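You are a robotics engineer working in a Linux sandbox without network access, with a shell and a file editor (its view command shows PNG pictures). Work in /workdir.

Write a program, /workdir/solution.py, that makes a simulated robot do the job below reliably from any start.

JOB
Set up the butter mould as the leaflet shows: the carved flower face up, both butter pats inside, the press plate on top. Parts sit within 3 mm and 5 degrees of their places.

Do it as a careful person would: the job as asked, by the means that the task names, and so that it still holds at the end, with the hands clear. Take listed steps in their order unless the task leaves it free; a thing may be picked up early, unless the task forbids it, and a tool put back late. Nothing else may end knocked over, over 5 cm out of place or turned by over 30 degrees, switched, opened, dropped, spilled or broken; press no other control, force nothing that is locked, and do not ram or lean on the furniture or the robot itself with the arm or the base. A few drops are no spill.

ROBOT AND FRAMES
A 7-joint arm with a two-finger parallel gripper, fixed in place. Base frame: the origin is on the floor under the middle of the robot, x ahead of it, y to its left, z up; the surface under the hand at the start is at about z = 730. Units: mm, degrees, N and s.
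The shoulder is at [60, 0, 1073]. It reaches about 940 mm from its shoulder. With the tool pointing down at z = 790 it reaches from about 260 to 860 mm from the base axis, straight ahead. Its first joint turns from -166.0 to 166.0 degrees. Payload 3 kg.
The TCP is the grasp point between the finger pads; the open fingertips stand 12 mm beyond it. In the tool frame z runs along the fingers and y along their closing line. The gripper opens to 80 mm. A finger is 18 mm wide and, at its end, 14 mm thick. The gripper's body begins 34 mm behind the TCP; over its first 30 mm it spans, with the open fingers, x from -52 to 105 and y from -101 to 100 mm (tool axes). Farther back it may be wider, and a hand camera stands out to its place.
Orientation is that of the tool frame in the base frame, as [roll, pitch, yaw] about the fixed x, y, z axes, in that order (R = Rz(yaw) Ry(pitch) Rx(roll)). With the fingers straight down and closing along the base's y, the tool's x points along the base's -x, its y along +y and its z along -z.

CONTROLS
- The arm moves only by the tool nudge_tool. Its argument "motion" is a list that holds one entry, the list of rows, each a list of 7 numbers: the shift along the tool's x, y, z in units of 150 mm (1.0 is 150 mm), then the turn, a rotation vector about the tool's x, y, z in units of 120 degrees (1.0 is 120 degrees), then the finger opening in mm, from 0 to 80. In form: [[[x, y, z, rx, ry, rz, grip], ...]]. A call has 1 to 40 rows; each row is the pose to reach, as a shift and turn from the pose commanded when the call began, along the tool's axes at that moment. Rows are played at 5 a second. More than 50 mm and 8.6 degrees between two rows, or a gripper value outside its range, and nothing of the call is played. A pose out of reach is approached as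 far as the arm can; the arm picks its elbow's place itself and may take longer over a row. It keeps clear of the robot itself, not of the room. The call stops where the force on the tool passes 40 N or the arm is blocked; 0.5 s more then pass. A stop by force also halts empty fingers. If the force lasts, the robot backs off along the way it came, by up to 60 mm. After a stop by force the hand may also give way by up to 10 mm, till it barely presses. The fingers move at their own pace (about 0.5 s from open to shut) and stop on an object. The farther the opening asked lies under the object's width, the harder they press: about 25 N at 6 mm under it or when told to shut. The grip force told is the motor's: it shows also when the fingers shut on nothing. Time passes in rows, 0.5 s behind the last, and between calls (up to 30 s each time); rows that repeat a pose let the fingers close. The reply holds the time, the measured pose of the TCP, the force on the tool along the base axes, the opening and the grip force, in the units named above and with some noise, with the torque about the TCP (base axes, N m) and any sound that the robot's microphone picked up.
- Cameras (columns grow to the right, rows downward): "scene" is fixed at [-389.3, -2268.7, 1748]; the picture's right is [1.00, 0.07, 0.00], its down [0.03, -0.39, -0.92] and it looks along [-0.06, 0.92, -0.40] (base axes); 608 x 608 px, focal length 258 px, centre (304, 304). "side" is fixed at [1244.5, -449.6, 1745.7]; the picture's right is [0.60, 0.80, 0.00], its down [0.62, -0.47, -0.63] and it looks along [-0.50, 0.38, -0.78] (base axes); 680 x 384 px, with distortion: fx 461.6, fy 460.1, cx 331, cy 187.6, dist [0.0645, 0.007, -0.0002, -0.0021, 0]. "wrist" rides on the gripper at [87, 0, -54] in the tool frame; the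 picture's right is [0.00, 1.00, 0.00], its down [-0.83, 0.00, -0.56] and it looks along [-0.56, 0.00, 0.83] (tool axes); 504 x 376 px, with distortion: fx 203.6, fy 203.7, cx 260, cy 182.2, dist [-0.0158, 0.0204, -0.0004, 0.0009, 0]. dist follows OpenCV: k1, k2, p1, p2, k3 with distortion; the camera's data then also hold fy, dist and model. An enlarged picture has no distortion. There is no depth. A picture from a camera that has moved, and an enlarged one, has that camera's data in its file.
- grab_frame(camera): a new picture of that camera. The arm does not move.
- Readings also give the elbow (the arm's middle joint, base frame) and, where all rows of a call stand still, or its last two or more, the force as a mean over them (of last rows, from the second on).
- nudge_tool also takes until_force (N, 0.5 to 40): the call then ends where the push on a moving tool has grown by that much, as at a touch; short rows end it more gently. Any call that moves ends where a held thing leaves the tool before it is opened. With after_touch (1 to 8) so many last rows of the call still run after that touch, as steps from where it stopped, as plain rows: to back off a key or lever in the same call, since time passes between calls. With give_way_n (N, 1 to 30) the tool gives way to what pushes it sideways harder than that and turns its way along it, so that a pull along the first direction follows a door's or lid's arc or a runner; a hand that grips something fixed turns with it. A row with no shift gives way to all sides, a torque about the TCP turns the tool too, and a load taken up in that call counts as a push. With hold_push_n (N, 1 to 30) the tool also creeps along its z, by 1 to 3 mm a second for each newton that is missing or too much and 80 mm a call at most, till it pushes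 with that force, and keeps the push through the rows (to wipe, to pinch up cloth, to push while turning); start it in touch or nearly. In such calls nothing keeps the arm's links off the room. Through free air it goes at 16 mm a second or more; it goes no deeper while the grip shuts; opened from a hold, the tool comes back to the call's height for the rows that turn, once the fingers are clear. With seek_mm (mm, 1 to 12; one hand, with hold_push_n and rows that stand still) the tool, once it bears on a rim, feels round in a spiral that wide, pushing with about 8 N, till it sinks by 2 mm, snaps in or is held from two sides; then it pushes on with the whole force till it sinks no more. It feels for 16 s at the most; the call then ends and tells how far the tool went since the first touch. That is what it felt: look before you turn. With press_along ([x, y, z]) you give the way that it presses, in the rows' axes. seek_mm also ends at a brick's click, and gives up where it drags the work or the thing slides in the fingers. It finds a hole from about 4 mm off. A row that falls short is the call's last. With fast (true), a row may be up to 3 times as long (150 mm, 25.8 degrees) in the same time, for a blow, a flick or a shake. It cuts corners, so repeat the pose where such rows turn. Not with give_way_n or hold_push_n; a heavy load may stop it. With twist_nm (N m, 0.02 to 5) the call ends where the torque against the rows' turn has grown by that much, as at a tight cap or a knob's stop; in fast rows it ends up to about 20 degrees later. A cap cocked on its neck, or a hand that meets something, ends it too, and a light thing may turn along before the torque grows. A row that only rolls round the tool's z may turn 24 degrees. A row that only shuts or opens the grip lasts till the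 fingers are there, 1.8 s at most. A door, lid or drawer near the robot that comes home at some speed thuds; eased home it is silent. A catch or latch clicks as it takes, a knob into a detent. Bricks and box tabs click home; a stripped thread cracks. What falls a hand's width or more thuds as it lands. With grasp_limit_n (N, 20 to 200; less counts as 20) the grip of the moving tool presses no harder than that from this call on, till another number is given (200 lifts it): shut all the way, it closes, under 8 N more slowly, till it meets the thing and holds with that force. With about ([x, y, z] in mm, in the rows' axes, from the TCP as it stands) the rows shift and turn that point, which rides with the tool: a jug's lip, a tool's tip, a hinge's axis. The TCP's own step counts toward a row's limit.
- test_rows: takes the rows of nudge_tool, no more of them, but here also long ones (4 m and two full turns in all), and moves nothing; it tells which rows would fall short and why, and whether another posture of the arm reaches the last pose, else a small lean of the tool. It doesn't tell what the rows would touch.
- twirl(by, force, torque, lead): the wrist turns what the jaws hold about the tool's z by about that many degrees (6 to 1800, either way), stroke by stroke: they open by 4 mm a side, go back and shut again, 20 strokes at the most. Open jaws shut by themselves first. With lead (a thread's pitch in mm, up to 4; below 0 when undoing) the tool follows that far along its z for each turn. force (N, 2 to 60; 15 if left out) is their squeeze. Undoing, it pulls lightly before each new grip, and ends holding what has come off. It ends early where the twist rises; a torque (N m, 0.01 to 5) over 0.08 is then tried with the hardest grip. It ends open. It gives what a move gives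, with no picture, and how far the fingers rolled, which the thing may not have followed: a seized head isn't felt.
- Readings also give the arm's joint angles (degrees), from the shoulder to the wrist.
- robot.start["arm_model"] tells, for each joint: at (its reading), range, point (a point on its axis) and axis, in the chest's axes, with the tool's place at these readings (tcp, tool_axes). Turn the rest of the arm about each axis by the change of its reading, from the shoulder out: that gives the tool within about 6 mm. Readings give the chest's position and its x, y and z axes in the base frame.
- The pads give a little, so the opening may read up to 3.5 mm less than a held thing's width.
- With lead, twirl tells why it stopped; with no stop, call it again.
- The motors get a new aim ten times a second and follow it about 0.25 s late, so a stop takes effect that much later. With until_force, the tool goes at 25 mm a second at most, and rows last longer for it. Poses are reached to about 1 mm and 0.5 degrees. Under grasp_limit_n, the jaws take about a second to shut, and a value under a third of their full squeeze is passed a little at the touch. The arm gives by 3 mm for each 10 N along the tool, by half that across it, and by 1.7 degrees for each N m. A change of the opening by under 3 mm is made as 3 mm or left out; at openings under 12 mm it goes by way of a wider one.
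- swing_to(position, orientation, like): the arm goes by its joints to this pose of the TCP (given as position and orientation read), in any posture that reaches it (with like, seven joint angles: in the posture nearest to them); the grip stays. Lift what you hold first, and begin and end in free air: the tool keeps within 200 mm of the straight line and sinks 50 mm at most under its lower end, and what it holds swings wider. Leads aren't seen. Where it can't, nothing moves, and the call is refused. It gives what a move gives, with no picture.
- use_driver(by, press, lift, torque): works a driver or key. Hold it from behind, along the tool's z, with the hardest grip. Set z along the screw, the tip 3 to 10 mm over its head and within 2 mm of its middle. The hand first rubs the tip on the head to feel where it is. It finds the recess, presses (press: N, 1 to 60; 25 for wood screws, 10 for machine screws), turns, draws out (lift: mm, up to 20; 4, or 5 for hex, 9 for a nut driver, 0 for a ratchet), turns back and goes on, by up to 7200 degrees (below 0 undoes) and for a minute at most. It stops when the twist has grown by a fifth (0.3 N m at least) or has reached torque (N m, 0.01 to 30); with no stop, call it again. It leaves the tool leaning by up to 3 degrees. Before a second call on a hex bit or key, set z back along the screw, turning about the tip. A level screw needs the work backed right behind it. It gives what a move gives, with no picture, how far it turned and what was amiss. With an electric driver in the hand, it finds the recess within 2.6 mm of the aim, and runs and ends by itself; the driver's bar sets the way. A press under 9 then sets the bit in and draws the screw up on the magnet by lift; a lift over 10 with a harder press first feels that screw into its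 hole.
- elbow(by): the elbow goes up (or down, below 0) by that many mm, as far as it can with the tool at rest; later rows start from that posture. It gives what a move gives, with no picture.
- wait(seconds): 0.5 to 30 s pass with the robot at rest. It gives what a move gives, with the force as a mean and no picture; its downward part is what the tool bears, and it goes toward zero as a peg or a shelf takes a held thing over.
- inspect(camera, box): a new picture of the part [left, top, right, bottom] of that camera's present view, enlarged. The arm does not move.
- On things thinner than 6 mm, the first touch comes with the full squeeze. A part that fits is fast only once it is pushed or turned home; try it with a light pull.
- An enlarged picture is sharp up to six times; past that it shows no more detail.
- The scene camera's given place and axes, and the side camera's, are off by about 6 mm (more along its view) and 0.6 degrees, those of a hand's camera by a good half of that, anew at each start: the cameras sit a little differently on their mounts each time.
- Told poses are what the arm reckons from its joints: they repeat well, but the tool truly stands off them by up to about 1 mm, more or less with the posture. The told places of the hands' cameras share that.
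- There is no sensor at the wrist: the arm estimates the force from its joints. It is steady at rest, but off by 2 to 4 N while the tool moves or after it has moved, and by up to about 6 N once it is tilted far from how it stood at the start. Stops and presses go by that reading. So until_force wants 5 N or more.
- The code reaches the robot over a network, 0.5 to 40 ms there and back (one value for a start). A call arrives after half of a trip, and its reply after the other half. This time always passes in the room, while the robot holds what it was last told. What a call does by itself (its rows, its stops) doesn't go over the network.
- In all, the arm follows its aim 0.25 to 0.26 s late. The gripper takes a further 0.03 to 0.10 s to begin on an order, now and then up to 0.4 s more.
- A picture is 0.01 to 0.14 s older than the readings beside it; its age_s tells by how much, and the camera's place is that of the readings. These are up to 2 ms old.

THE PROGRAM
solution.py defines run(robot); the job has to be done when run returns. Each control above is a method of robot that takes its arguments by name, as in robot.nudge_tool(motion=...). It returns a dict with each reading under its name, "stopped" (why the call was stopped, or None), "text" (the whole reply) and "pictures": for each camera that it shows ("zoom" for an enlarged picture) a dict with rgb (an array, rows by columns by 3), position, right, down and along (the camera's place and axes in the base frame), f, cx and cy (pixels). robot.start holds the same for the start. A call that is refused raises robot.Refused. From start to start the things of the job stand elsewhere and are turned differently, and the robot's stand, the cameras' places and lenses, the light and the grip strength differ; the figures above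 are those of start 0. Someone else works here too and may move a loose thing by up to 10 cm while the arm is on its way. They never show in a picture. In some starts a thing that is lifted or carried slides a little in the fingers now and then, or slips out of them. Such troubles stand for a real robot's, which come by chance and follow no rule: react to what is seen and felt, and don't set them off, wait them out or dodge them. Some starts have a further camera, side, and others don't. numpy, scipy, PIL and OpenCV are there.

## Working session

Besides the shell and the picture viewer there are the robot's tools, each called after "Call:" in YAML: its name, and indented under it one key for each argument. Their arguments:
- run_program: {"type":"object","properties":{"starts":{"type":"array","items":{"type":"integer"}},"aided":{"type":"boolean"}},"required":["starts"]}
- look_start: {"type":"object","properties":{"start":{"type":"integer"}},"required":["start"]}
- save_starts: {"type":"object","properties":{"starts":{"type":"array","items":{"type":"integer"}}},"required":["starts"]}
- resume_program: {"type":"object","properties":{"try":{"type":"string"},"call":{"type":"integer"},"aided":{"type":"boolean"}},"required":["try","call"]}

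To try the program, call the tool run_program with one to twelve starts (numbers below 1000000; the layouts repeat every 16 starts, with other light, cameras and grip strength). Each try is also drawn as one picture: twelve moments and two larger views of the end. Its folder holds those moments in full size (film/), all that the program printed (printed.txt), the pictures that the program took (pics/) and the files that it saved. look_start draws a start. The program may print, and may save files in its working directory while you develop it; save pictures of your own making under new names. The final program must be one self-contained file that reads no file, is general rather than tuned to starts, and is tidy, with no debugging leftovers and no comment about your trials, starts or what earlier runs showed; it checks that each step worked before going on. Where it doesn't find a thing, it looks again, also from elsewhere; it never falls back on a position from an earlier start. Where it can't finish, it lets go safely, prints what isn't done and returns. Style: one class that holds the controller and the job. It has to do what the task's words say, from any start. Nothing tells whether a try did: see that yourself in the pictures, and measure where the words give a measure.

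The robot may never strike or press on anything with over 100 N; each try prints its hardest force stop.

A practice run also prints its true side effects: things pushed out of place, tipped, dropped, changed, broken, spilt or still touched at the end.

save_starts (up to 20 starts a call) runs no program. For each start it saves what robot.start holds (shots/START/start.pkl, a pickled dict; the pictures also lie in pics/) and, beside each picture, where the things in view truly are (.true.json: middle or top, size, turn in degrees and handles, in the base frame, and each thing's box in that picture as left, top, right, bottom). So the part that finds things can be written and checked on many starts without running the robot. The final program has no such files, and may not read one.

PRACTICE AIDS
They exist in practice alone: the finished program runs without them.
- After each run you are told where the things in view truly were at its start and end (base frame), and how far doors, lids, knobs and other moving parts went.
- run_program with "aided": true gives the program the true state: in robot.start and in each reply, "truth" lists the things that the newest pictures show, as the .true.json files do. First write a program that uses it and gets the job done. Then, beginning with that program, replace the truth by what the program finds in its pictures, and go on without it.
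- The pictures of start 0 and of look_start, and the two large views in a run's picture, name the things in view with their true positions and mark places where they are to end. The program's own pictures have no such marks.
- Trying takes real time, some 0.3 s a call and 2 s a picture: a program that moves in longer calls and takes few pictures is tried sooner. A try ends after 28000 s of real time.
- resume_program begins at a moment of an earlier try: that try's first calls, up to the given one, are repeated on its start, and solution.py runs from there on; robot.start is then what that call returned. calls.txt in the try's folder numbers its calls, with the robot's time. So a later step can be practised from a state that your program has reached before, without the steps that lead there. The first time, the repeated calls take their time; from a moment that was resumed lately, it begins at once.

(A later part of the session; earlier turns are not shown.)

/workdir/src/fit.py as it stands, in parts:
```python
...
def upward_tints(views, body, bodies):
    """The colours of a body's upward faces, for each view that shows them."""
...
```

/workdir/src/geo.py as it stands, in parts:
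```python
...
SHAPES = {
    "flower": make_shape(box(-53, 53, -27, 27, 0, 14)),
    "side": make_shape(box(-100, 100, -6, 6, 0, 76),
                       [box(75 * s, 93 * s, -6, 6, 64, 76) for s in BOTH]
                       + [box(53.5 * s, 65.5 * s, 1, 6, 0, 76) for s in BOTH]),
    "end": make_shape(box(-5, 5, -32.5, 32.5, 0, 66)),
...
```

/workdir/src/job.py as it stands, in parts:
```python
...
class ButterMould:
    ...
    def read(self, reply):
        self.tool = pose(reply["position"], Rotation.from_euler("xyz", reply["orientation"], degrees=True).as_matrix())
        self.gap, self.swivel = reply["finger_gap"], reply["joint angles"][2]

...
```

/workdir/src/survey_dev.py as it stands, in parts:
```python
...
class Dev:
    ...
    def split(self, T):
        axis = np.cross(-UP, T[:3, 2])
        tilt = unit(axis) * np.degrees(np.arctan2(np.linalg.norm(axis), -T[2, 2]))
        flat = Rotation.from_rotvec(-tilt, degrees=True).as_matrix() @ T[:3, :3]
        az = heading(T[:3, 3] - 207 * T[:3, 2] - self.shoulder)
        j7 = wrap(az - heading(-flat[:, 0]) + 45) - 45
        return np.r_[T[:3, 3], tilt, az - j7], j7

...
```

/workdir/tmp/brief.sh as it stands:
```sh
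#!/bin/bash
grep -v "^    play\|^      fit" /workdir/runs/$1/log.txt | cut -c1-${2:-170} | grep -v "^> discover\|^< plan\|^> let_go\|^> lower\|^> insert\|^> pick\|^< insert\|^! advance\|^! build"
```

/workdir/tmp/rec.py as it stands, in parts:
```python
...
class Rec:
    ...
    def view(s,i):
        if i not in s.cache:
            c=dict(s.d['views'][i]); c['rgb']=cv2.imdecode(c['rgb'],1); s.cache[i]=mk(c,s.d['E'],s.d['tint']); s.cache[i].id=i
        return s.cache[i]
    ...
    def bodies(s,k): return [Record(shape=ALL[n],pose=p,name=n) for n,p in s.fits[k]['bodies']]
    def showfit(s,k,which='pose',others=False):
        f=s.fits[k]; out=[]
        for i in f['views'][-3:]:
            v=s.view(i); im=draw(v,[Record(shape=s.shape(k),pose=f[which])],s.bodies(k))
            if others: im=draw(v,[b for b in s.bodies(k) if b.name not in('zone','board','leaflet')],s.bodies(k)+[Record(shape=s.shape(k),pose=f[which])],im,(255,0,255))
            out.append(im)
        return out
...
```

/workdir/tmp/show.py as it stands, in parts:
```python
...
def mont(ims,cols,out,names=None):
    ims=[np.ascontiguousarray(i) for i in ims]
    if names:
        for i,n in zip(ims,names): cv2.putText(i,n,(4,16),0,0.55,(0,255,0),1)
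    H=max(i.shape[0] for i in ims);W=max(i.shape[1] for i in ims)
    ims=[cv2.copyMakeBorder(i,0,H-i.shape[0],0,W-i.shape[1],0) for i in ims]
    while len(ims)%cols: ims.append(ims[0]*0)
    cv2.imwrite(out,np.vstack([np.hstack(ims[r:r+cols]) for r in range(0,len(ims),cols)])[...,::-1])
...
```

Call:
run_program:
  starts: [4,8,9,11,14]

```text
start 4: the program ran to its end; ended at 400 s after 223 calls; force stops 0; side effects: none; picture: runs/023_start4/film.png
truly, at the start (base frame, mm): carved flower plate middle [850.0, -62.0, 747.0], turned 87.0 degrees; grooved side board middle [787.0, 395.0, 780.0], turned -90.0 degrees; dark end board middle [685.0, 458.0, 775.0], turned -90.0 degrees; red clamp middle [577.0, -64.0, 761.0], turned 129.0 degrees; butter pat middle [686.0, -130.0, 761.0], turned 83.0 degrees; grooved side board middle [843.0, 395.0, 780.0], turned -90.0 degrees; dark end board middle [685.0, 402.0, 775.0], turned -90.0 degrees; red clamp middle [681.0, -249.0, 761.0], turned -167.0 degrees; butter pat middle [755.0, -80.0, 761.0], turned -90.0 degrees; knobbed press plate middle [862.0, -220.0, 767.0], turned -82.0 degrees
truly, at the end (base frame, mm): carved flower plate middle [750.0, 140.0, 777.0], turned 90.0 degrees; grooved side board middle [784.0, 140.0, 798.0], turned 90.0 degrees; dark end board middle [685.0, 458.0, 775.0], turned -90.0 degrees; red clamp middle [577.0, -64.0, 761.0], turned 129.0 degrees; butter pat middle [686.0, -130.0, 761.0], turned 83.0 degrees; grooved side board middle [843.0, 395.0, 780.0], turned -90.0 degrees; dark end board middle [685.0, 402.0, 775.0], turned -90.0 degrees; red clamp middle [681.0, -249.0, 761.0], turned -167.0 degrees; butter pat middle [755.0, -80.0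, 761.0], turned -90.0 degrees; knobbed press plate middle [862.0, -220.0, 767.0], turned -82.0 degrees; blue work board middle [760.0, 140.0, 743.0], turned -90.0 degrees; butter mould sole middle [750.0, 140.0, 758.0], turned -90.0 degrees; butter mould leaflet middle [1023.0, 146.0, 863.0], turned -91.0 degrees; blue t-shirt middle [853.0, 685.0, 762.0], its own corners (two of the hem, then the upper outer ends) [[828.0, 685.0, 737.0], [858.0, 670.0, 732.0], [914.0, 602.0, 731.0], [849.0, 774.0, 731.0]], the middle of its top edge [897.0, 715.0, 731.0], 20% lying open; checked napkin middle [672.0, 697.0, 752.0], its own corners [[627.0, 773.0, 746.0], [592.0, 643.0, 730.0], [748.0, 592.0, 730.0], [759.0, 726.0, 730.0]], 29% lying open
Setback: the side board is no longer where it was.
Setback: the side board is no longer where it was.
Setback: the side board is no longer where it was.
Setback: the side board is no longer where it was.
Setback: the side board is no longer where it was.
Not done: side board, end board, clamp, butter pat, press plate
views 62 cpu 56

start 8: the program ran to its end; ended at 678 s after 363 calls; force stops 0; side effects: none; picture: runs/023_start8/film.png
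truly, at the start (base frame, mm): carved flower plate middle [647.0, 470.0, 747.0], turned -45.0 degrees; grooved side board middle [277.0, 765.0, 780.0], turned -45.0 degrees; dark end board middle [160.0, 738.0, 775.0], turned -45.0 degrees; red clamp middle [608.0, 311.0, 766.0], turned -45.0 degrees; butter pat middle [443.0, 311.0, 751.0], turned 175.0 degrees; grooved side board middle [316.0, 805.0, 780.0], turned -45.0 degrees; dark end board middle [200.0, 698.0, 775.0], turned -45.0 degrees; red clamp middle [662.0, 249.0, 761.0], turned 96.0 degrees; butter pat middle [590.0, 407.0, 761.0], turned -45.0 degrees; knobbed press plate middle [780.0, 407.0, 767.0], turned -74.0 degrees; butter mould sole middle [431.0, 559.0, 758.0], turned -45.0 degrees; breakfast tray middle [520.0, 237.0, 580.0], turned -45.0 degrees; blue work board middle [438.0, 566.0, 743.0], turned -45.0 degrees
truly, at the end (base frame, mm): carved flower plate middle [431.0, 559.0, 777.0], turned -45.0 degrees; grooved side board middle [407.0, 535.0, 798.0], turned -45.0 degrees; dark end board middle [473.0, 517.0, 803.0], turned -45.0 degrees; red clamp middle [372.0, 618.0, 826.0], turned -45.0 degrees; butter pat middle [450.0, 541.0, 805.0], turned 135.0 degrees; grooved side board middle [455.0, 584.0, 798.0], turned 135.0 degrees; dark end board middle [389.0, 601.0, 803.0], turned -45.0 degrees; red clamp middle [490.0, 501.0, 826.0], turned 135.0 degrees; butter pat middle [413.0, 578.0, 805.0], turned -45.0 degrees; knobbed press plate middle [433.0, 560.0, 853.0], turned -45.0 degrees; butter mould sole middle [431.0, 559.0, 758.0], turned -45.0 degrees; blue work board middle [438.0, 566.0, 743.0], turned -45.0 degrees; butter mould leaflet middle [645.0, 734.0, 863.0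], turned -43.0 degrees
Setback: the butter pat slipped out of the fingers.
The butter mould is set up.
views 97 cpu 74

start 9: the program ran to its end; ended at 786 s after 413 calls; force stops 0; side effects: none; picture: runs/023_start9/film.png
truly, at the start (base frame, mm): carved flower plate middle [755.0, -185.0, 747.0], turned 91.0 degrees; grooved side board middle [687.0, 295.0, 780.0], turned -90.0 degrees; dark end board middle [585.0, 358.0, 775.0], turned -90.0 degrees; red clamp middle [485.0, -112.0, 756.0], turned -5.0 degrees; butter pat middle [573.0, -136.0, 761.0], turned 94.0 degrees; grooved side board middle [743.0, 295.0, 780.0], turned -90.0 degrees; dark end board middle [585.0, 302.0, 775.0], turned -90.0 degrees; red clamp middle [600.0, -310.0, 766.0], turned -90.0 degrees; butter pat middle [655.0, -180.0, 761.0], turned -90.0 degrees; knobbed press plate middle [780.0, -338.0, 767.0], turned 150.0 degrees; butter mould sole middle [650.0, 40.0, 758.0], turned -90.0 degrees; blue work board middle [660.0, 40.0, 743.0], turned -90.0 degrees
truly, at the end (base frame, mm): grooved side board middle [684.0, 40.0, 798.0], turned 90.0 degrees; dark end board middle [649.0, -19.0, 803.0], turned -90.0 degrees; red clamp middle [649.0, -43.0, 826.0], turned 90.0 degrees; grooved side board middle [616.0, 40.0, 798.0], turned -90.0 degrees; dark end board middle [649.0, 99.0, 803.0], turned -90.0 degrees; red clamp middle [650.0, 123.0, 826.0], turned -90.0 degrees; butter pat middle [651.0, 14.0, 805.0], turned -90.0 degrees; knobbed press plate middle [650.0, 41.0, 853.0], turned -90.0 degrees; butter mould sole middle [650.0, 40.0, 758.0], turned -90.0 degrees; blue work board middle [660.0, 40.0, 743.0], turned -90.0 degrees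; butter mould leaflet middle [926.0, 24.0, 863.0], turned -91.0 degrees
Setback: there is no way to take the end board.
Setback: there is no way to take the end board.
Setback: there is no way to take the end board.
Setback: there is no way to take the end board.
Not done: end board
views 116 cpu 104

start 11: the program ran to its end; ended at 657 s after 355 calls; force stops 0; side effects: none; picture: runs/023_start11/film.png
truly, at the start (base frame, mm): carved flower plate middle [669.0, 515.0, 747.0], turned -55.0 degrees; grooved side board middle [312.0, 730.0, 780.0], turned -45.0 degrees; dark end board middle [196.0, 702.0, 775.0], turned -45.0 degrees; red clamp middle [581.0, 239.0, 761.0], turned 145.0 degrees; butter pat middle [537.0, 307.0, 761.0], turned -157.0 degrees; grooved side board middle [352.0, 769.0, 780.0], turned -45.0 degrees; dark end board middle [235.0, 663.0, 775.0], turned -45.0 degrees; red clamp middle [703.0, 213.0, 761.0], turned 172.0 degrees; butter pat middle [590.0, 375.0, 761.0], turned 121.0 degrees; knobbed press plate middle [781.0, 291.0, 766.0], turned -70.0 degrees; butter mould sole middle [466.0, 523.0, 758.0], turned -45.0 degrees; breakfast tray middle [555.0, 202.0, 580.0], turned -45.0 degrees
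truly, at the end (base frame, mm): carved flower plate middle [467.0, 525.0, 777.0], turned -45.0 degrees; grooved side board middle [443.0, 500.0, 798.0], turned -45.0 degrees; dark end board middle [508.0, 482.0, 803.0], turned -45.0 degrees; red clamp middle [409.0, 583.0, 826.0], turned 135.0 degrees; butter pat middle [485.0, 505.0, 805.0], turned 136.0 degrees; grooved side board middle [492.0, 548.0, 798.0], turned 135.0 degrees; dark end board middle [425.0, 566.0, 803.0], turned -45.0 degrees; red clamp middle [526.0, 465.0, 826.0], turned 135.0 degrees; butter pat middle [449.0, 544.0, 805.0], turned 135.0 degrees; knobbed press plate middle [469.0, 525.0, 853.0], turned -45.0 degrees; butter mould sole middle [467.0, 524.0, 758.0], turned -45.0 degrees; blue work board middle [474.0, 531.0, 743.0], turned -45.0 degrees; butter mould leaflet middle [682.0, 711.0, 863.0], turned -45.0 degrees
Setback: the arm fell short of a pose.
The butter mould is set up.
views 97 cpu 73

start 14: the program ran to its end; ended at 426 s after 232 calls; force stops 0; side effects: none; picture: runs/023_start14/film.png
truly, at the start (base frame, mm): carved flower plate middle [511.0, 657.0, 747.0], turned 138.0 degrees; grooved side board middle [242.0, 800.0, 780.0], turned -45.0 degrees; dark end board middle [125.0, 773.0, 775.0], turned -45.0 degrees; red clamp middle [573.0, 346.0, 766.0], turned -45.0 degrees; butter pat middle [466.0, 351.0, 761.0], turned 144.0 degrees; grooved side board middle [281.0, 840.0, 780.0], turned -45.0 degrees; dark end board middle [165.0, 733.0, 775.0], turned -45.0 degrees; red clamp middle [608.0, 311.0, 766.0], turned -45.0 degrees; butter pat middle [535.0, 465.0, 761.0], turned -70.0 degrees; knobbed press plate middle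 [764.0, 431.0, 767.0], turned -159.0 degrees; butter mould sole middle [396.0, 594.0, 758.0], turned -45.0 degrees; blue work board middle [403.0, 601.0, 743.0], turned -45.0 degrees; breakfast tray middle [484.0, 272.0, 580.0], turned -45.0 degrees
truly, at the end (base frame, mm): carved flower plate middle [395.0, 594.0, 777.0], turned 135.0 degrees; grooved side board middle [420.0, 618.0, 798.0], turned 135.0 degrees; dark end board middle [125.0, 773.0, 775.0], turned -45.0 degrees; red clamp middle [573.0, 346.0, 766.0], turned -45.0 degrees; butter pat middle [466.0, 351.0, 761.0], turned 144.0 degrees; grooved side board middle [281.0, 840.0, 780.0], turned -45.0 degrees; dark end board middle [165.0, 733.0, 775.0], turned -45.0 degrees; red clamp middle [608.0, 311.0, 766.0], turned -45.0 degrees; butter pat middle [535.0, 465.0, 761.0], turned -71.0 degrees; knobbed press plate middle [764.0, 431.0, 767.0], turned -159.0 degrees; blue work board middle [403.0, 601.0, 743.0], turned -45.0 degrees; butter mould sole middle [396.0, 594.0, 758.0], turned -45.0 degrees; butter mould leaflet middle [604.0, 771.0, 863.0], turned -45.0 degrees; blue t-shirt middle [83.0, 1053.0, 762.0], its own corners (two of the hem, then the upper outer ends) [[66.0, 1034.0, 737.0], [98.0, 1045.0, 732.0], [185.0, 1037.0, 731.0], [17.0, 1112.0, 731.0]], the middle of its top edge [93.0, 1105.0, 731.0], 20% lying open
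Setback: the flower plate is no longer where it was.
Setback: the side board is no longer where it was.
Setback: the side board is no longer where it was.
Setback: the side board is no longer where it was.
Setback: the side board is no longer where it was.
Not done: side board, end board, clamp, butter pat, press plate
views 64 cpu 69
```

```bash
cd /workdir && grep -n -B6 "^! pick" runs/023_start14/log.txt | cut -c1-220 | head -24; grep -n -B5 "^! pick" runs/023_start4/log.txt | cut -c1-220 | head -7; grep -n -B3 "^! .*fell short" runs/023_start11/log.txt | cut -c1-250 | head -8; tmp/brief.sh 023_start9 | grep "misfit\|^> \(adv\|check\|build\|make\|carry\)" | sed -n 1,75p | paste -s -d' ' | fold -w 220
```

```text
399-> advance side t=295 call=153 cpu=54
400-< plan cost=8.19 grip=[ 91.     0.    59.    46.59   0.   173.87] w=12 open=36.0 rel=24 target=[  0. -34.  20.  -0.   0.   0.]
401-> pick side   t=295 call=153 cpu=55
402-    play 6 [-164.04   93.01  139.69] err [-0.38  0.34  0.61] gap=79.6 g=0.0 F=[-0.1, 0.9, 0.2] str=704 J=[54, 65, 22, 52, 10, 56, -78] 
403-    play 1 u [-163.91   93.14  133.79] err [-0.34  0.2   0.39] gap=79.6 g=0.0 F=[1.4, 0.8, 1.5] str=704 J=[54, 66, 22, 52, 10, 55, -78] 
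404-      fit#177 side v [42] [-253.49   93.07    2.82   -0.26   -0.06    0.02] d [ 0.95 -0.14  0.12 -0.19  0.08  0.11] s=1.00 e=0.11 n=171
405:! pick: RuntimeError('the side board is no longer where it was')
--
452-   side [-255.34   92.59    1.89    0.18   -0.1     0.13] seat=None racked=True
453-> advance side t=335 call=179 cpu=58
454-< plan cost=8.24 grip=[ 91.     0.    59.    46.59   0.   173.87] w=12 open=36.0 rel=24 target=[ -0. -34.  20.   0.  -0.   0.]
455-> pick side   t=335 call=179 cpu=59
456-    play 12 [-164.03   92.1   133.4 ] err [ 0.28  0.31 -0.56] gap=79.6 g=0.0 F=[-0.1, 2.1, 0.5] str=704 J=[54, 65, 21, 52, 12, 55, -80] 
457-      fit#189 side v [49] [-253.96   91.94    2.29    0.1    -0.28    0.2 ] d [ 1.37 -0.65  0.4  -0.08 -0.19  0.07] s=0.99 e=0.10 n=165
458:! pick: RuntimeError('the side board is no longer where it was')
--
505-   side [-255.27   92.39    1.73    0.18   -0.09    0.12] seat=None racked=True
506-> advance side t=377 call=204 cpu=63
507-< plan cost=8.23 grip=[ 91.     0.    59.    46.59   0.   173.87] w=12 open=36.0 rel=24 target=[ -0. -34.  20.  -0.   0.   0.]
508-> pick side   t=377 call=204 cpu=64
509-    play 12 [-164.09   92.63  132.85] err [ 0.42 -0.42 -0.12] gap=79.6 g=0.0 F=[-1.2, 0.1, 0.1] str=703 J=[56, 65, 18, 52, 15, 55, -81] 
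510-      fit#201 side v [56] [-254.25   92.14    2.36    0.09   -0.3     0.17] d [ 1.03 -0.25  0.63 -0.09 -0.21  0.04] s=0.99 e=0.10 n=165
511:! pick: RuntimeError('the side board is no longer where it was')
--
277-< plan cost=13.76 grip=[ 84.     0.    54.    35.12   0.   176.54] w=12 open=52.8 rel=24 target=[ -0. -34.  20.  -0.   0.   0.]
278-> pick side   t=223 call=117 cpu=39
279-    play 6 [-170.66   87.14  143.84] err [ 0.1  -0.28 -0.18] gap=79.9 g=0.0 F=[0.6, 0.3, 2.9] str=703 J=[12, 64, 14, 52, 9, 53, -79] 
280-    play 2 u [-170.66   87.11  133.04] err [ 0.2  -0.25  0.06] gap=79.9 g=0.0 F=[-0.4, 0.0, 3.2] str=703 J=[12, 65, 14, 52, 9, 52, -80] 
281-      fit#116 side v [33] [-253.85   93.08    2.16   -0.41   -0.38   -0.01] d [ 0.71 -0.16  0.51 -0.27 -0.11  0.08] s=1.00 e=0.21 n=201
282:! pick: RuntimeError('the side board is no longer where it was')
--
145-    play 6 p h [149.2  142.57  27.68] err [0.39 0.63 3.22] gap=50.0 g=0.1 F=[-3.4, -2.5, 7.8] str=677 J=[51, 66, -16, 65, 21, 36, -4] 
146-    play 5 p h [150.01 116.4   27.72] err [-2.64  0.14  0.5 ] gap=50.0 g=0.1 F=[2.9, 3.9, 6.9] str=650 J=[52, 61, -15, 77, 22, 30, -7] 
147-    play 4 [150.15 113.57  41.11] err [ 4.39 -0.52  5.62] gap=50.0 g=0.1 F=[-0.5, 0.1, -2.2] str=646 J=[53, 58, -16, 78, 21, 31, -7] 
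148:! slide: RuntimeError('the arm fell short of a pose')
149:! make_way: RuntimeError('the arm fell short of a pose')
150:! advance: RuntimeError('the arm fell short of a pose')
151:! build: RuntimeError('the arm fell short of a pose')
> build  t=0 call=0 cpu=0 > advance flower t=88 call=55 cpu=28 > check_placed flower 0 t=154 call=82 cpu=31 < misfit flower [1.22 0.39] > advance side t=157 call=86 cpu=32 > check_placed side 1 t=196 call=106 cpu=34 < mi
sfit side [0.66 1.  ] > advance side t=198 call=110 cpu=35 > check_placed side 0 t=245 call=132 cpu=36 < misfit side [0.96 0.34] > advance end t=250 call=136 cpu=37 > check_placed end 0 t=297 call=158 cpu=40 < misfit end
 [1.57 1.01] > advance end t=301 call=162 cpu=40 > check_placed end 1 t=347 call=184 cpu=42 < misfit end [1.83 1.27] > advance clamp t=350 call=188 cpu=43 > check_placed clamp 1 t=414 call=214 cpu=47 < misfit clamp [0.83
 0.67] > advance clamp t=418 call=218 cpu=48 > check_placed clamp 0 t=482 call=244 cpu=51 < misfit clamp [1.55 1.01] > advance pat t=486 call=248 cpu=51 > check_placed pat 1 t=518 call=267 cpu=57 < misfit pat [1.6  0.98]
 > advance pat t=522 call=271 cpu=58 > check_placed pat 0 t=559 call=292 cpu=62 < misfit pat [1.34 0.34] > advance press t=562 call=296 cpu=63 > check_placed press 0 t=604 call=318 cpu=65 < misfit press [1.71 0.76] > che
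ck_mould t=607 call=322 cpu=66 < misfit side [1.59 1.12] < misfit side [0.63 0.39] < misfit end [10.37  8.69] < misfit end [1.64 0.61] < misfit clamp [0.75 1.15] < misfit clamp [0.53 0.76] < misfit press [1.4  0.38] > bu
ild  t=622 call=331 cpu=68 > check_mould t=622 call=331 cpu=68 < misfit side [1.8  1.54] < misfit side [0.53 0.51] < misfit end [1.22 0.6 ] < misfit clamp [0.78 1.86] < misfit clamp [0.56 0.67] < misfit press [1.49 0.36]
 > advance end t=658 call=351 cpu=72 > make_way end t=658 call=351 cpu=72 > carry_aside end  t=658 call=351 cpu=72 > build  t=658 call=351 cpu=77 > check_mould t=658 call=351 cpu=77 < misfit side [0.53 0.76] < misfit sid
e [0.91 0.68] < misfit end [1.61 0.85] < misfit clamp [0.78 1.59] < misfit clamp [0.45 0.77] < misfit press [1.49 0.26] > advance end t=698 call=371 cpu=80 > make_way end t=698 call=371 cpu=81 > carry_aside end  t=698 ca
ll=371 cpu=81 > build  t=698 call=371 cpu=86 > check_mould t=698 call=371 cpu=86 < misfit side [1.04 0.68] < misfit side [0.56 0.76] < misfit end [1.57 0.6 ] < misfit clamp [0.81 1.62] < misfit clamp [0.54 0.69] < misfit
 press [1.57 0.35] > advance end t=738 call=391 cpu=89 > make_way end t=738 call=391 cpu=90 > carry_aside end  t=738 call=391 cpu=90 > build  t=738 call=391 cpu=95 > check_mould t=738 call=391 cpu=95 < misfit side [1.56 
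1.21]
```

```bash
cd /workdir && cat tmp/o1.txt | cut -c1-150
```

```text
2 OK   end up-x tilt0 at[-16   1 101] en>z c8 t52/38|en>seat c0 t0/0 4s
3 OK   end up+x tilt0 at[-169  -21    5] en>x c5 t0/0|en>z c9 t53/38|en>seat c0 t0/0 10s
5 OK   end up+z tilt0 at[-133  -24   33] en>seat c0 t0/0|en>seat c3 t0/0 2s
6 OK   end up-y tilt44 at[-40   0 115] en>z c2 t40/8|en>seat c0 t0/0 2s
7 FAIL end up-x tilt30 at[-166  -11   21] en>seat c0 t0/0|pa>z c0 t0/0|cl>z c0 t0/0|pa>z c0 t0/0|pr>z c0 t0/0|cl>z c0 t0/0 65s
8 OK   end up-y tilt21 at[-106   12   62] en>z c6 t42/52|en>seat c0 t0/0|en>seat c0 t0/0 7s
9 OK   end up+z tilt0 at[ 43  -3 129] en>seat c0 t0/0 0s
10 OK   end up+z tilt0 at[-118  -36   63] en>seat c5 t15/15 1s
11 OK   end up+z tilt20 at[-129  -26   33] en>z c4 t10/30|en>seat c0 t0/0 4s
13 OK   end up+z tilt18 at[-115  -21   63] en>seat c2 t19/8|en>seat c0 t0/0 2s
14 OK   end up-x tilt0 at[-243  -60   21] en>z c9 t38/53|en>seat c0 t0/0 3s
15 OK   end up+x tilt0 at[-89   0 101] en>z c6 t37/52|en>seat c0 t0/0|en>seat c0 t0/0 26s
17 OK   end up-y tilt45 at[-77   0 114] en>z c2 t18/30|en>seat c0 t0/0 11s
0 OK   clamp up+z tilt0 at[ 234 -159   16] cl>seat c2 t0/0 2s
1 OK   clamp up+z tilt6 at[ 274 -147   21] cl>seat c2 t0/0|cl>seat c2 t1/8 9s
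2 OK   clamp up+z tilt45 at[-88   0  94] cl>y c6 t56/52|cl>z c5 t60/30|cl>seat c2 t0/0 19s
3 FAIL clamp up+x tilt0 at[ 58 -33 104] cl>y c9 t30/60|pa>z c0 t0/0|pa>z c0 t0/0|pr>z c2 t23/23 19s
5 OK   clamp up+z tilt0 at[ 74   1 122] cl>seat c2 t0/0|cl>seat c2 t0/0 4s
6 OK   clamp up-x tilt0 at[165   0   8] cl>x c5 t8/8|cl>y c7 t30/60|cl>z c5 t60/30|cl>seat c2 t0/0 25s
7 OK   clamp up+z tilt21 at[-64 -19 106] cl>seat c3 t13/8|cl>seat c2 t0/0 5s
8 OK   clamp up+z tilt0 at[165 -18  26] cl>seat c2 t0/0|cl>seat c3 t0/0 3s
9 OK   clamp up+z tilt14 at[ 84  -9 103] cl>seat c2 t10/8 1s
10 OK   clamp up+z tilt0 at[249 -20  26] cl>seat c2 t0/0 1s
11 OK   clamp up+z tilt19 at[118 -36  42] cl>seat c4 t12/8 1s
12 FAIL clamp up+x tilt0 at[355 -89   8] cl>seat c2 t0/0|cl>y c7 t37/52|pa>z c1 t0/0|pa>z c0 t0/0|pr>z c0 t0/0 18s
13 OK   clamp up-y tilt0 at[75  0 83] cl>z c5 t45/45|cl>seat c2 t0/0|cl>seat c2 t0/0 6s
14 OK   clamp up+z tilt0 at[275 -55  26] cl>seat c2 t0/0 0s
15 OK   clamp up+x tilt33 at[-90   0  96] cl>y c6 t44/60|cl>seat c2 t0/0|cl>z c5 t60/30|cl>seat c2 t0/0 11s
16 OK   clamp up+x tilt0 at[367 -62   8] cl>y c9 t30/60|cl>z c5 t60/30|cl>seat c2 t0/0 9s
17 OK   clamp up-x tilt0 at[156 -62  50] cl>y c7 t45/45|cl>z c5 t60/30|cl>seat c2 t0/0 9s
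18 FAIL clamp up+x tilt0 at[274 -50   8] cl>seat c2 t0/0|cl>x c4 t0/0|cl>y c7 t45/45|pa>z c1 t0/0|pa>z c0 t0/0|pr>z c0 t0/0 25s
19 OK   clamp up+z tilt0 at[350 -51  26] cl>seat c2 t0/0|cl>seat c2 t0/0 3s
0 OK   pat up+z tilt0 at[286 -87  21] pa>seat c2 t0/0 1s
1 OK   pat up+z tilt0 at[185 -72  21] pa>seat c3 t0/0|pa>seat c3 t0/0 3s
2 OK   pat up+x tilt39 at[-26  -1  95] pa>z c3 t6/45|pa>seat c3 t0/0 2s
3 OK   pat up+x tilt0 at[ 27   2 110] pa>z c4 t45/45|pa>seat c3 t0/0 3s
5 OK   pat up+x tilt38 at[ 25   2 103] pa>x c2 t31/8|pa>seat c2 t0/0|pa>z c4 t60/30|pa>seat c2 t0/0 13s
6 OK   pat up+z tilt0 at[ 88   2 133] pa>seat c2 t0/0 1s
7 OK   pat up+z tilt43 at[-12  -2 100] pa>z c2 t35/8|pa>seat c2 t0/0|pa>seat c2 t0/0 8s
8 OK   pat up-z tilt0 at[164   2  21] pa>seat c2 t0/0|pa>seat c3 t0/0 3s
9 OK   pat up+z tilt0 at[23  2 65] slide pa 0s
10 OK   pat up+y tilt0 at[190   9  25] pa>z c4 t30/60|pa>seat c2 t0/0 3s
11 OK   pat up-x tilt0 at[ 32  -1 110] pa>z c4 t45/45|pa>seat c3 t0/0 3s
12 OK   pat up+z tilt0 at[222   4  21] pa>seat c2 t0/0|pa>seat c2 t0/0 3s
13 OK   pat up+z tilt0 at[253  32  21] pa>seat c2 t0/0|pa>seat c2 t0/0 3s
14 OK   pat up+z tilt0 at[195 -97  21] pa>seat c2 t0/0 1s
15 OK   pat up+x tilt0 at[-6 -1 68] pa>x c3 t0/0|pa>seat c2 t0/0|pa>z c4 t30/60|pa>seat c3 t0/0 13s
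16 OK   pat up+z tilt0 at[184  -2  21] pa>seat c3 t0/0 1s
17 OK   pat up+z tilt0 at[ 81 -24 133] pa>seat c2 t0/0 1s
18 OK   pat up+z tilt0 at[ 233 -122   21] pa>seat c2 t0/0|pa>seat c3 t0/0 3s
19 OK   pat up+z tilt0 at[221   6  21] pa>seat c2 t0/0|pa>seat c3 t0/0 3s
0 OK   flower up+z tilt23 at[141  85  27] fl>seat c5 t1/23 1s
1 OK   flower up+z tilt20 at[160  68  25] fl>seat c5 t20/0 1s
2 OK   flower up+z tilt0 at[237  97   7] fl>seat c4 t0/0 0s
3 OK   flower up+z tilt0 at[214  90   7] fl>seat c5 t0/0 1s
4 OK   flower up+z tilt0 at[ 0  0 43] fl>seat c3 t0/0 0s
5 OK   flower up+z tilt0 at[-6 -3 43] fl>seat c3 t0/0 0s
6 OK   flower up+z tilt0 at[109  42  37] fl>seat c3 t0/0 0s
7 OK   flower up+z tilt0 at[160  94   7] fl>seat c3 t0/0 0s
8 OK   flower up+z tilt0 at[71 31 37] fl>seat c3 t0/0 0s
9 OK   flower up+z tilt0 at[74 35 37] fl>seat c3 t0/0 0s
10 OK   flower up+z tilt0 at[ 0  0 43] fl>seat c3 t0/0 0s
11 OK   flower up+z tilt0 at[149 137   7] slide fl|fl>seat c3 t0/0 1s
12 OK   flower up+z tilt0 at[199  85   7] fl>seat c3 t0/0 0s
13 OK   flower up+z tilt25 at[149  12  27] fl>seat c5 t25/0 0s
14 FAIL flower up+z tilt43 at[23 82 23] pa>z c0 t0/0|pa>z c0 t0/0|cl>z c0 t0/0|cl>z c0 t0/0|pr>z c1 t15/15 23s
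15 FAIL flower up+y tilt44 at[90 81 24] pa>z c0 t0/0|pa>z c0 t0/0|pr>z c0 t0/0|cl>z c0 t0/0|cl>z c0 t0/0 13s
16 OK   flower up+z tilt0 at[170 100   7] fl>seat c3 t8/8 0s
17 OK   flower up+z tilt0 at[200  83   7] fl>seat c4 t0/0 0s
18 OK   flower up+z tilt0 at[ 0  0 43] fl>seat c3 t0/0 0s
19 OK   flower up+z tilt0 at[114  48  37] fl>seat c3 t0/0 0s
0 OK   press up+z tilt0 at[264  57   9] pr>seat c0 t0/0 0s
1 OK   press up+z tilt0 at[263  99   9] pr>seat c0 t0/0 0s
2 OK   press up+z tilt0 at[330  80   9] pr>seat c0 t0/0 0s
3 OK   press up+z tilt0 at[350 145   9] pr>seat c2 t22/23 0s
5 OK   press up+z tilt12 at[ -5  -1 103] pr>seat c1 t12/0 0s
6 OK   press up+z tilt0 at[201  35   9] pr>seat c0 t0/0 0s
7 OK   press up+z tilt0 at[328  78   9] pr>seat c0 t0/0 0s
8 FAIL press up+y tilt21 at[221 -29  28]  1s
9 OK   press up+x tilt32 at[131  54  49] pr>z c3 t46/15|pr>seat c0 t0/0 1s
11 OK   press up+z tilt10 at[389  59   7] pr>seat c1 t10/8 0s
12 OK   press up+z tilt0 at[372 139   9] pr>seat c0 t0/0 0s
13 OK   press up+z tilt0 at[305 131   9] pr>seat c0 t0/0 0s
14 OK   press up+z tilt0 at[235  91   9] pr>seat c0 t0/0 0s
15 OK   press up+z tilt0 at[189  52   9] pr>seat c0 t0/0 0s
16 OK   press up+z tilt0 at[325  70   9] pr>seat c1 t15/15 0s
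17 OK   press up+z tilt0 at[337 127   9] pr>seat c1 t15/15 0s
18 OK   press up+z tilt5 at[ 2  0 99] pr>seat c0 t5/0 0s
19 OK   press up+z tilt0 at[183  76   9] pr>seat c0 t0/0 0s
2 FAIL side up-y tilt0 at[ 14 -14  50] slide si|slide si|slide si|slide si|slide si|slide si|slide si|slide si|slide si 73s
3 FAIL side up+y tilt11 at[-95 -39  42] slide si|slide si|slide si|slide si|slide si|slide si|slide si|slide si|slide si 71s
5 OK   side up+z tilt11 at[-108   16   72] si>seat c1 t11/0|si>seat c1 t0/0 2s
6 FAIL side up+y tilt19 at[-52  85  30] slide si|slide si|slide si|slide si|slide si|slide si|slide si|slide si|slide si 34s
7 FAIL side up+y tilt38 at[-16 -77  28] pa>z c0 t0/0|cl>z c0 t0/0|pa>z c0 t0/0|cl>z c0 t0/0|pr>z c0 t0/0 106s
8 FAIL side up+y tilt15 at[-62  89  34] pa>z c0 t0/0|pa>z c0 t0/0|cl>z c0 t0/0|pr>z c2 t15/15|cl>z c0 t0/0 46s
9 FAIL side up+y tilt24 at[10 95 23] pa>z c0 t0/0|pa>z c0 t0/0|cl>z c0 t0/0|cl>z c0 t0/0|pr>z c1 t8/8 56s
10 OK   side up+z tilt0 at[-136   65   38] si>seat c0 t0/0 0s
11 FAIL side up+y tilt11 at[-93 -30  42] slide si|slide si|slide si|slide si|slide si|slide si|slide si|slide si|slide si 51s
12 OK   side up+z tilt40 at[-255   72   42] si>seat c6 t3/0|si>seat c7 t45/23 13s
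13 OK   side up-y tilt44 at[-96  43  61] si>z c8 t60/45|si>seat c0 t0/0|si>seat c1 t0/0 3s
14 FAIL side up-y tilt0 at[-238   82   22] pa>z c0 t0/0|pa>z c0 t0/0|cl>z c0 t0/0|cl>z c0 t0/0|pr>z c1 t15/15 23s
15 OK   side up+z tilt3 at[  5 -34  63] si>seat c1 t12/15|si>seat c1 t8/8 2s
17 FAIL side up+y tilt20 at[-20  80  31] pa>z c1 t0/0|pa>z c0 t0/0|cl>z c0 t0/0|pr>z c1 t15/15|cl>z c0 t0/0 46s
19 OK   side up+z tilt0 at[-255   93   54] si>seat c1 t0/0|si>seat c4 t30/30 2s
```

```bash
cd /workdir && grep -n -B8 "misfit end \[10.37" runs/023_start9/log.txt | cut -c1-190; python3 - <<'EOF'
exec(open('/workdir/tmp/rec.py').read().split("if __name__")[0])
r=Rec('023_start14'); f=r.fits[177]; v=r.view(42); b=Record(shape=SHAPES['side'],pose=f['pose'])
for t in upward_tints([v],b,r.bodies(177)): print(len(t),np.percentile(t,[10,50,90],axis=0))
r2=Rec('023_start4'); f=r2.fits[116]; v=r2.view(33); b=Record(shape=SHAPES['side'],pose=f['pose'])
for t in upward_tints([v],b,r2.bodies(116)): print(len(t),np.percentile(t,[10,50,90],axis=0))
r3=Rec('023_start9')
k=[i for i,f in enumerate(r3.fits) if f['name']=='end' and f['views']==r3.fits[i]['views'] and len(f['views'])==3 and f['views'][0]>80][0]
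print(k,r3.fits[k]['views'])
mont([i[::-1,::-1] for i in r.showfit(177)+r3.showfit(k)],2,'/workdir/tmp/a.png')
EOF
```

```text
745-      fit#300 mould v [89, 90, 91] d [-0.69  0.06 -0.24  0.18  0.07  0.01] s=0.84 e=0.53 n=2280
746-      fit#301 side v [89, 90, 91] [  0.87  35.85  19.35  -1.26  -1.05 179.58] d [-0.87 -1.85 -0.65 -0.67  0.8  -0.41] s=0.91 e=0.35 n=330
747-< misfit side [1.59 1.12]
748-      fit#302 side v [89, 90, 91] [  0.32 -34.62  20.35  -0.16  -0.32   0.16] d [ 0.32 -0.62  0.35 -0.16 -0.32  0.16] s=0.90 e=0.34 n=372
749-< misfit side [0.63 0.39]
750-      fit#303 end v [89, 90, 91] [59.15  3.13 28.74  1.79 -0.04  0.07] d [-0.35  3.13 -1.26  1.79 -0.04  0.07] s=0.69 e=0.53 n=124
751-      fit#304 end v [89, 90, 91] [50.03 10.87 30.04  3.    8.1   0.92] d [-0.8  -1.77 -1.01 -2.31  1.05 -1.41] s=0.79 e=0.57 n=142
752-      fit#305 end v [89, 90, 91] [54.82 41.6  64.99 92.69  6.13 -5.5 ] d [ 1.06 -1.72  0.97 -2.47 -1.9  -0.29] s=0.67 e=0.49 n=141
753:< misfit end [10.37  8.69]
26 [[-0.25  0.19  0.79]
 [-0.23  0.21  0.9 ]
 [-0.21  0.23  0.98]]
27 [[-0.23  0.14  0.74]
 [-0.21  0.19  0.85]
 [-0.19  0.21  0.95]]
303 [89, 90, 91]
```

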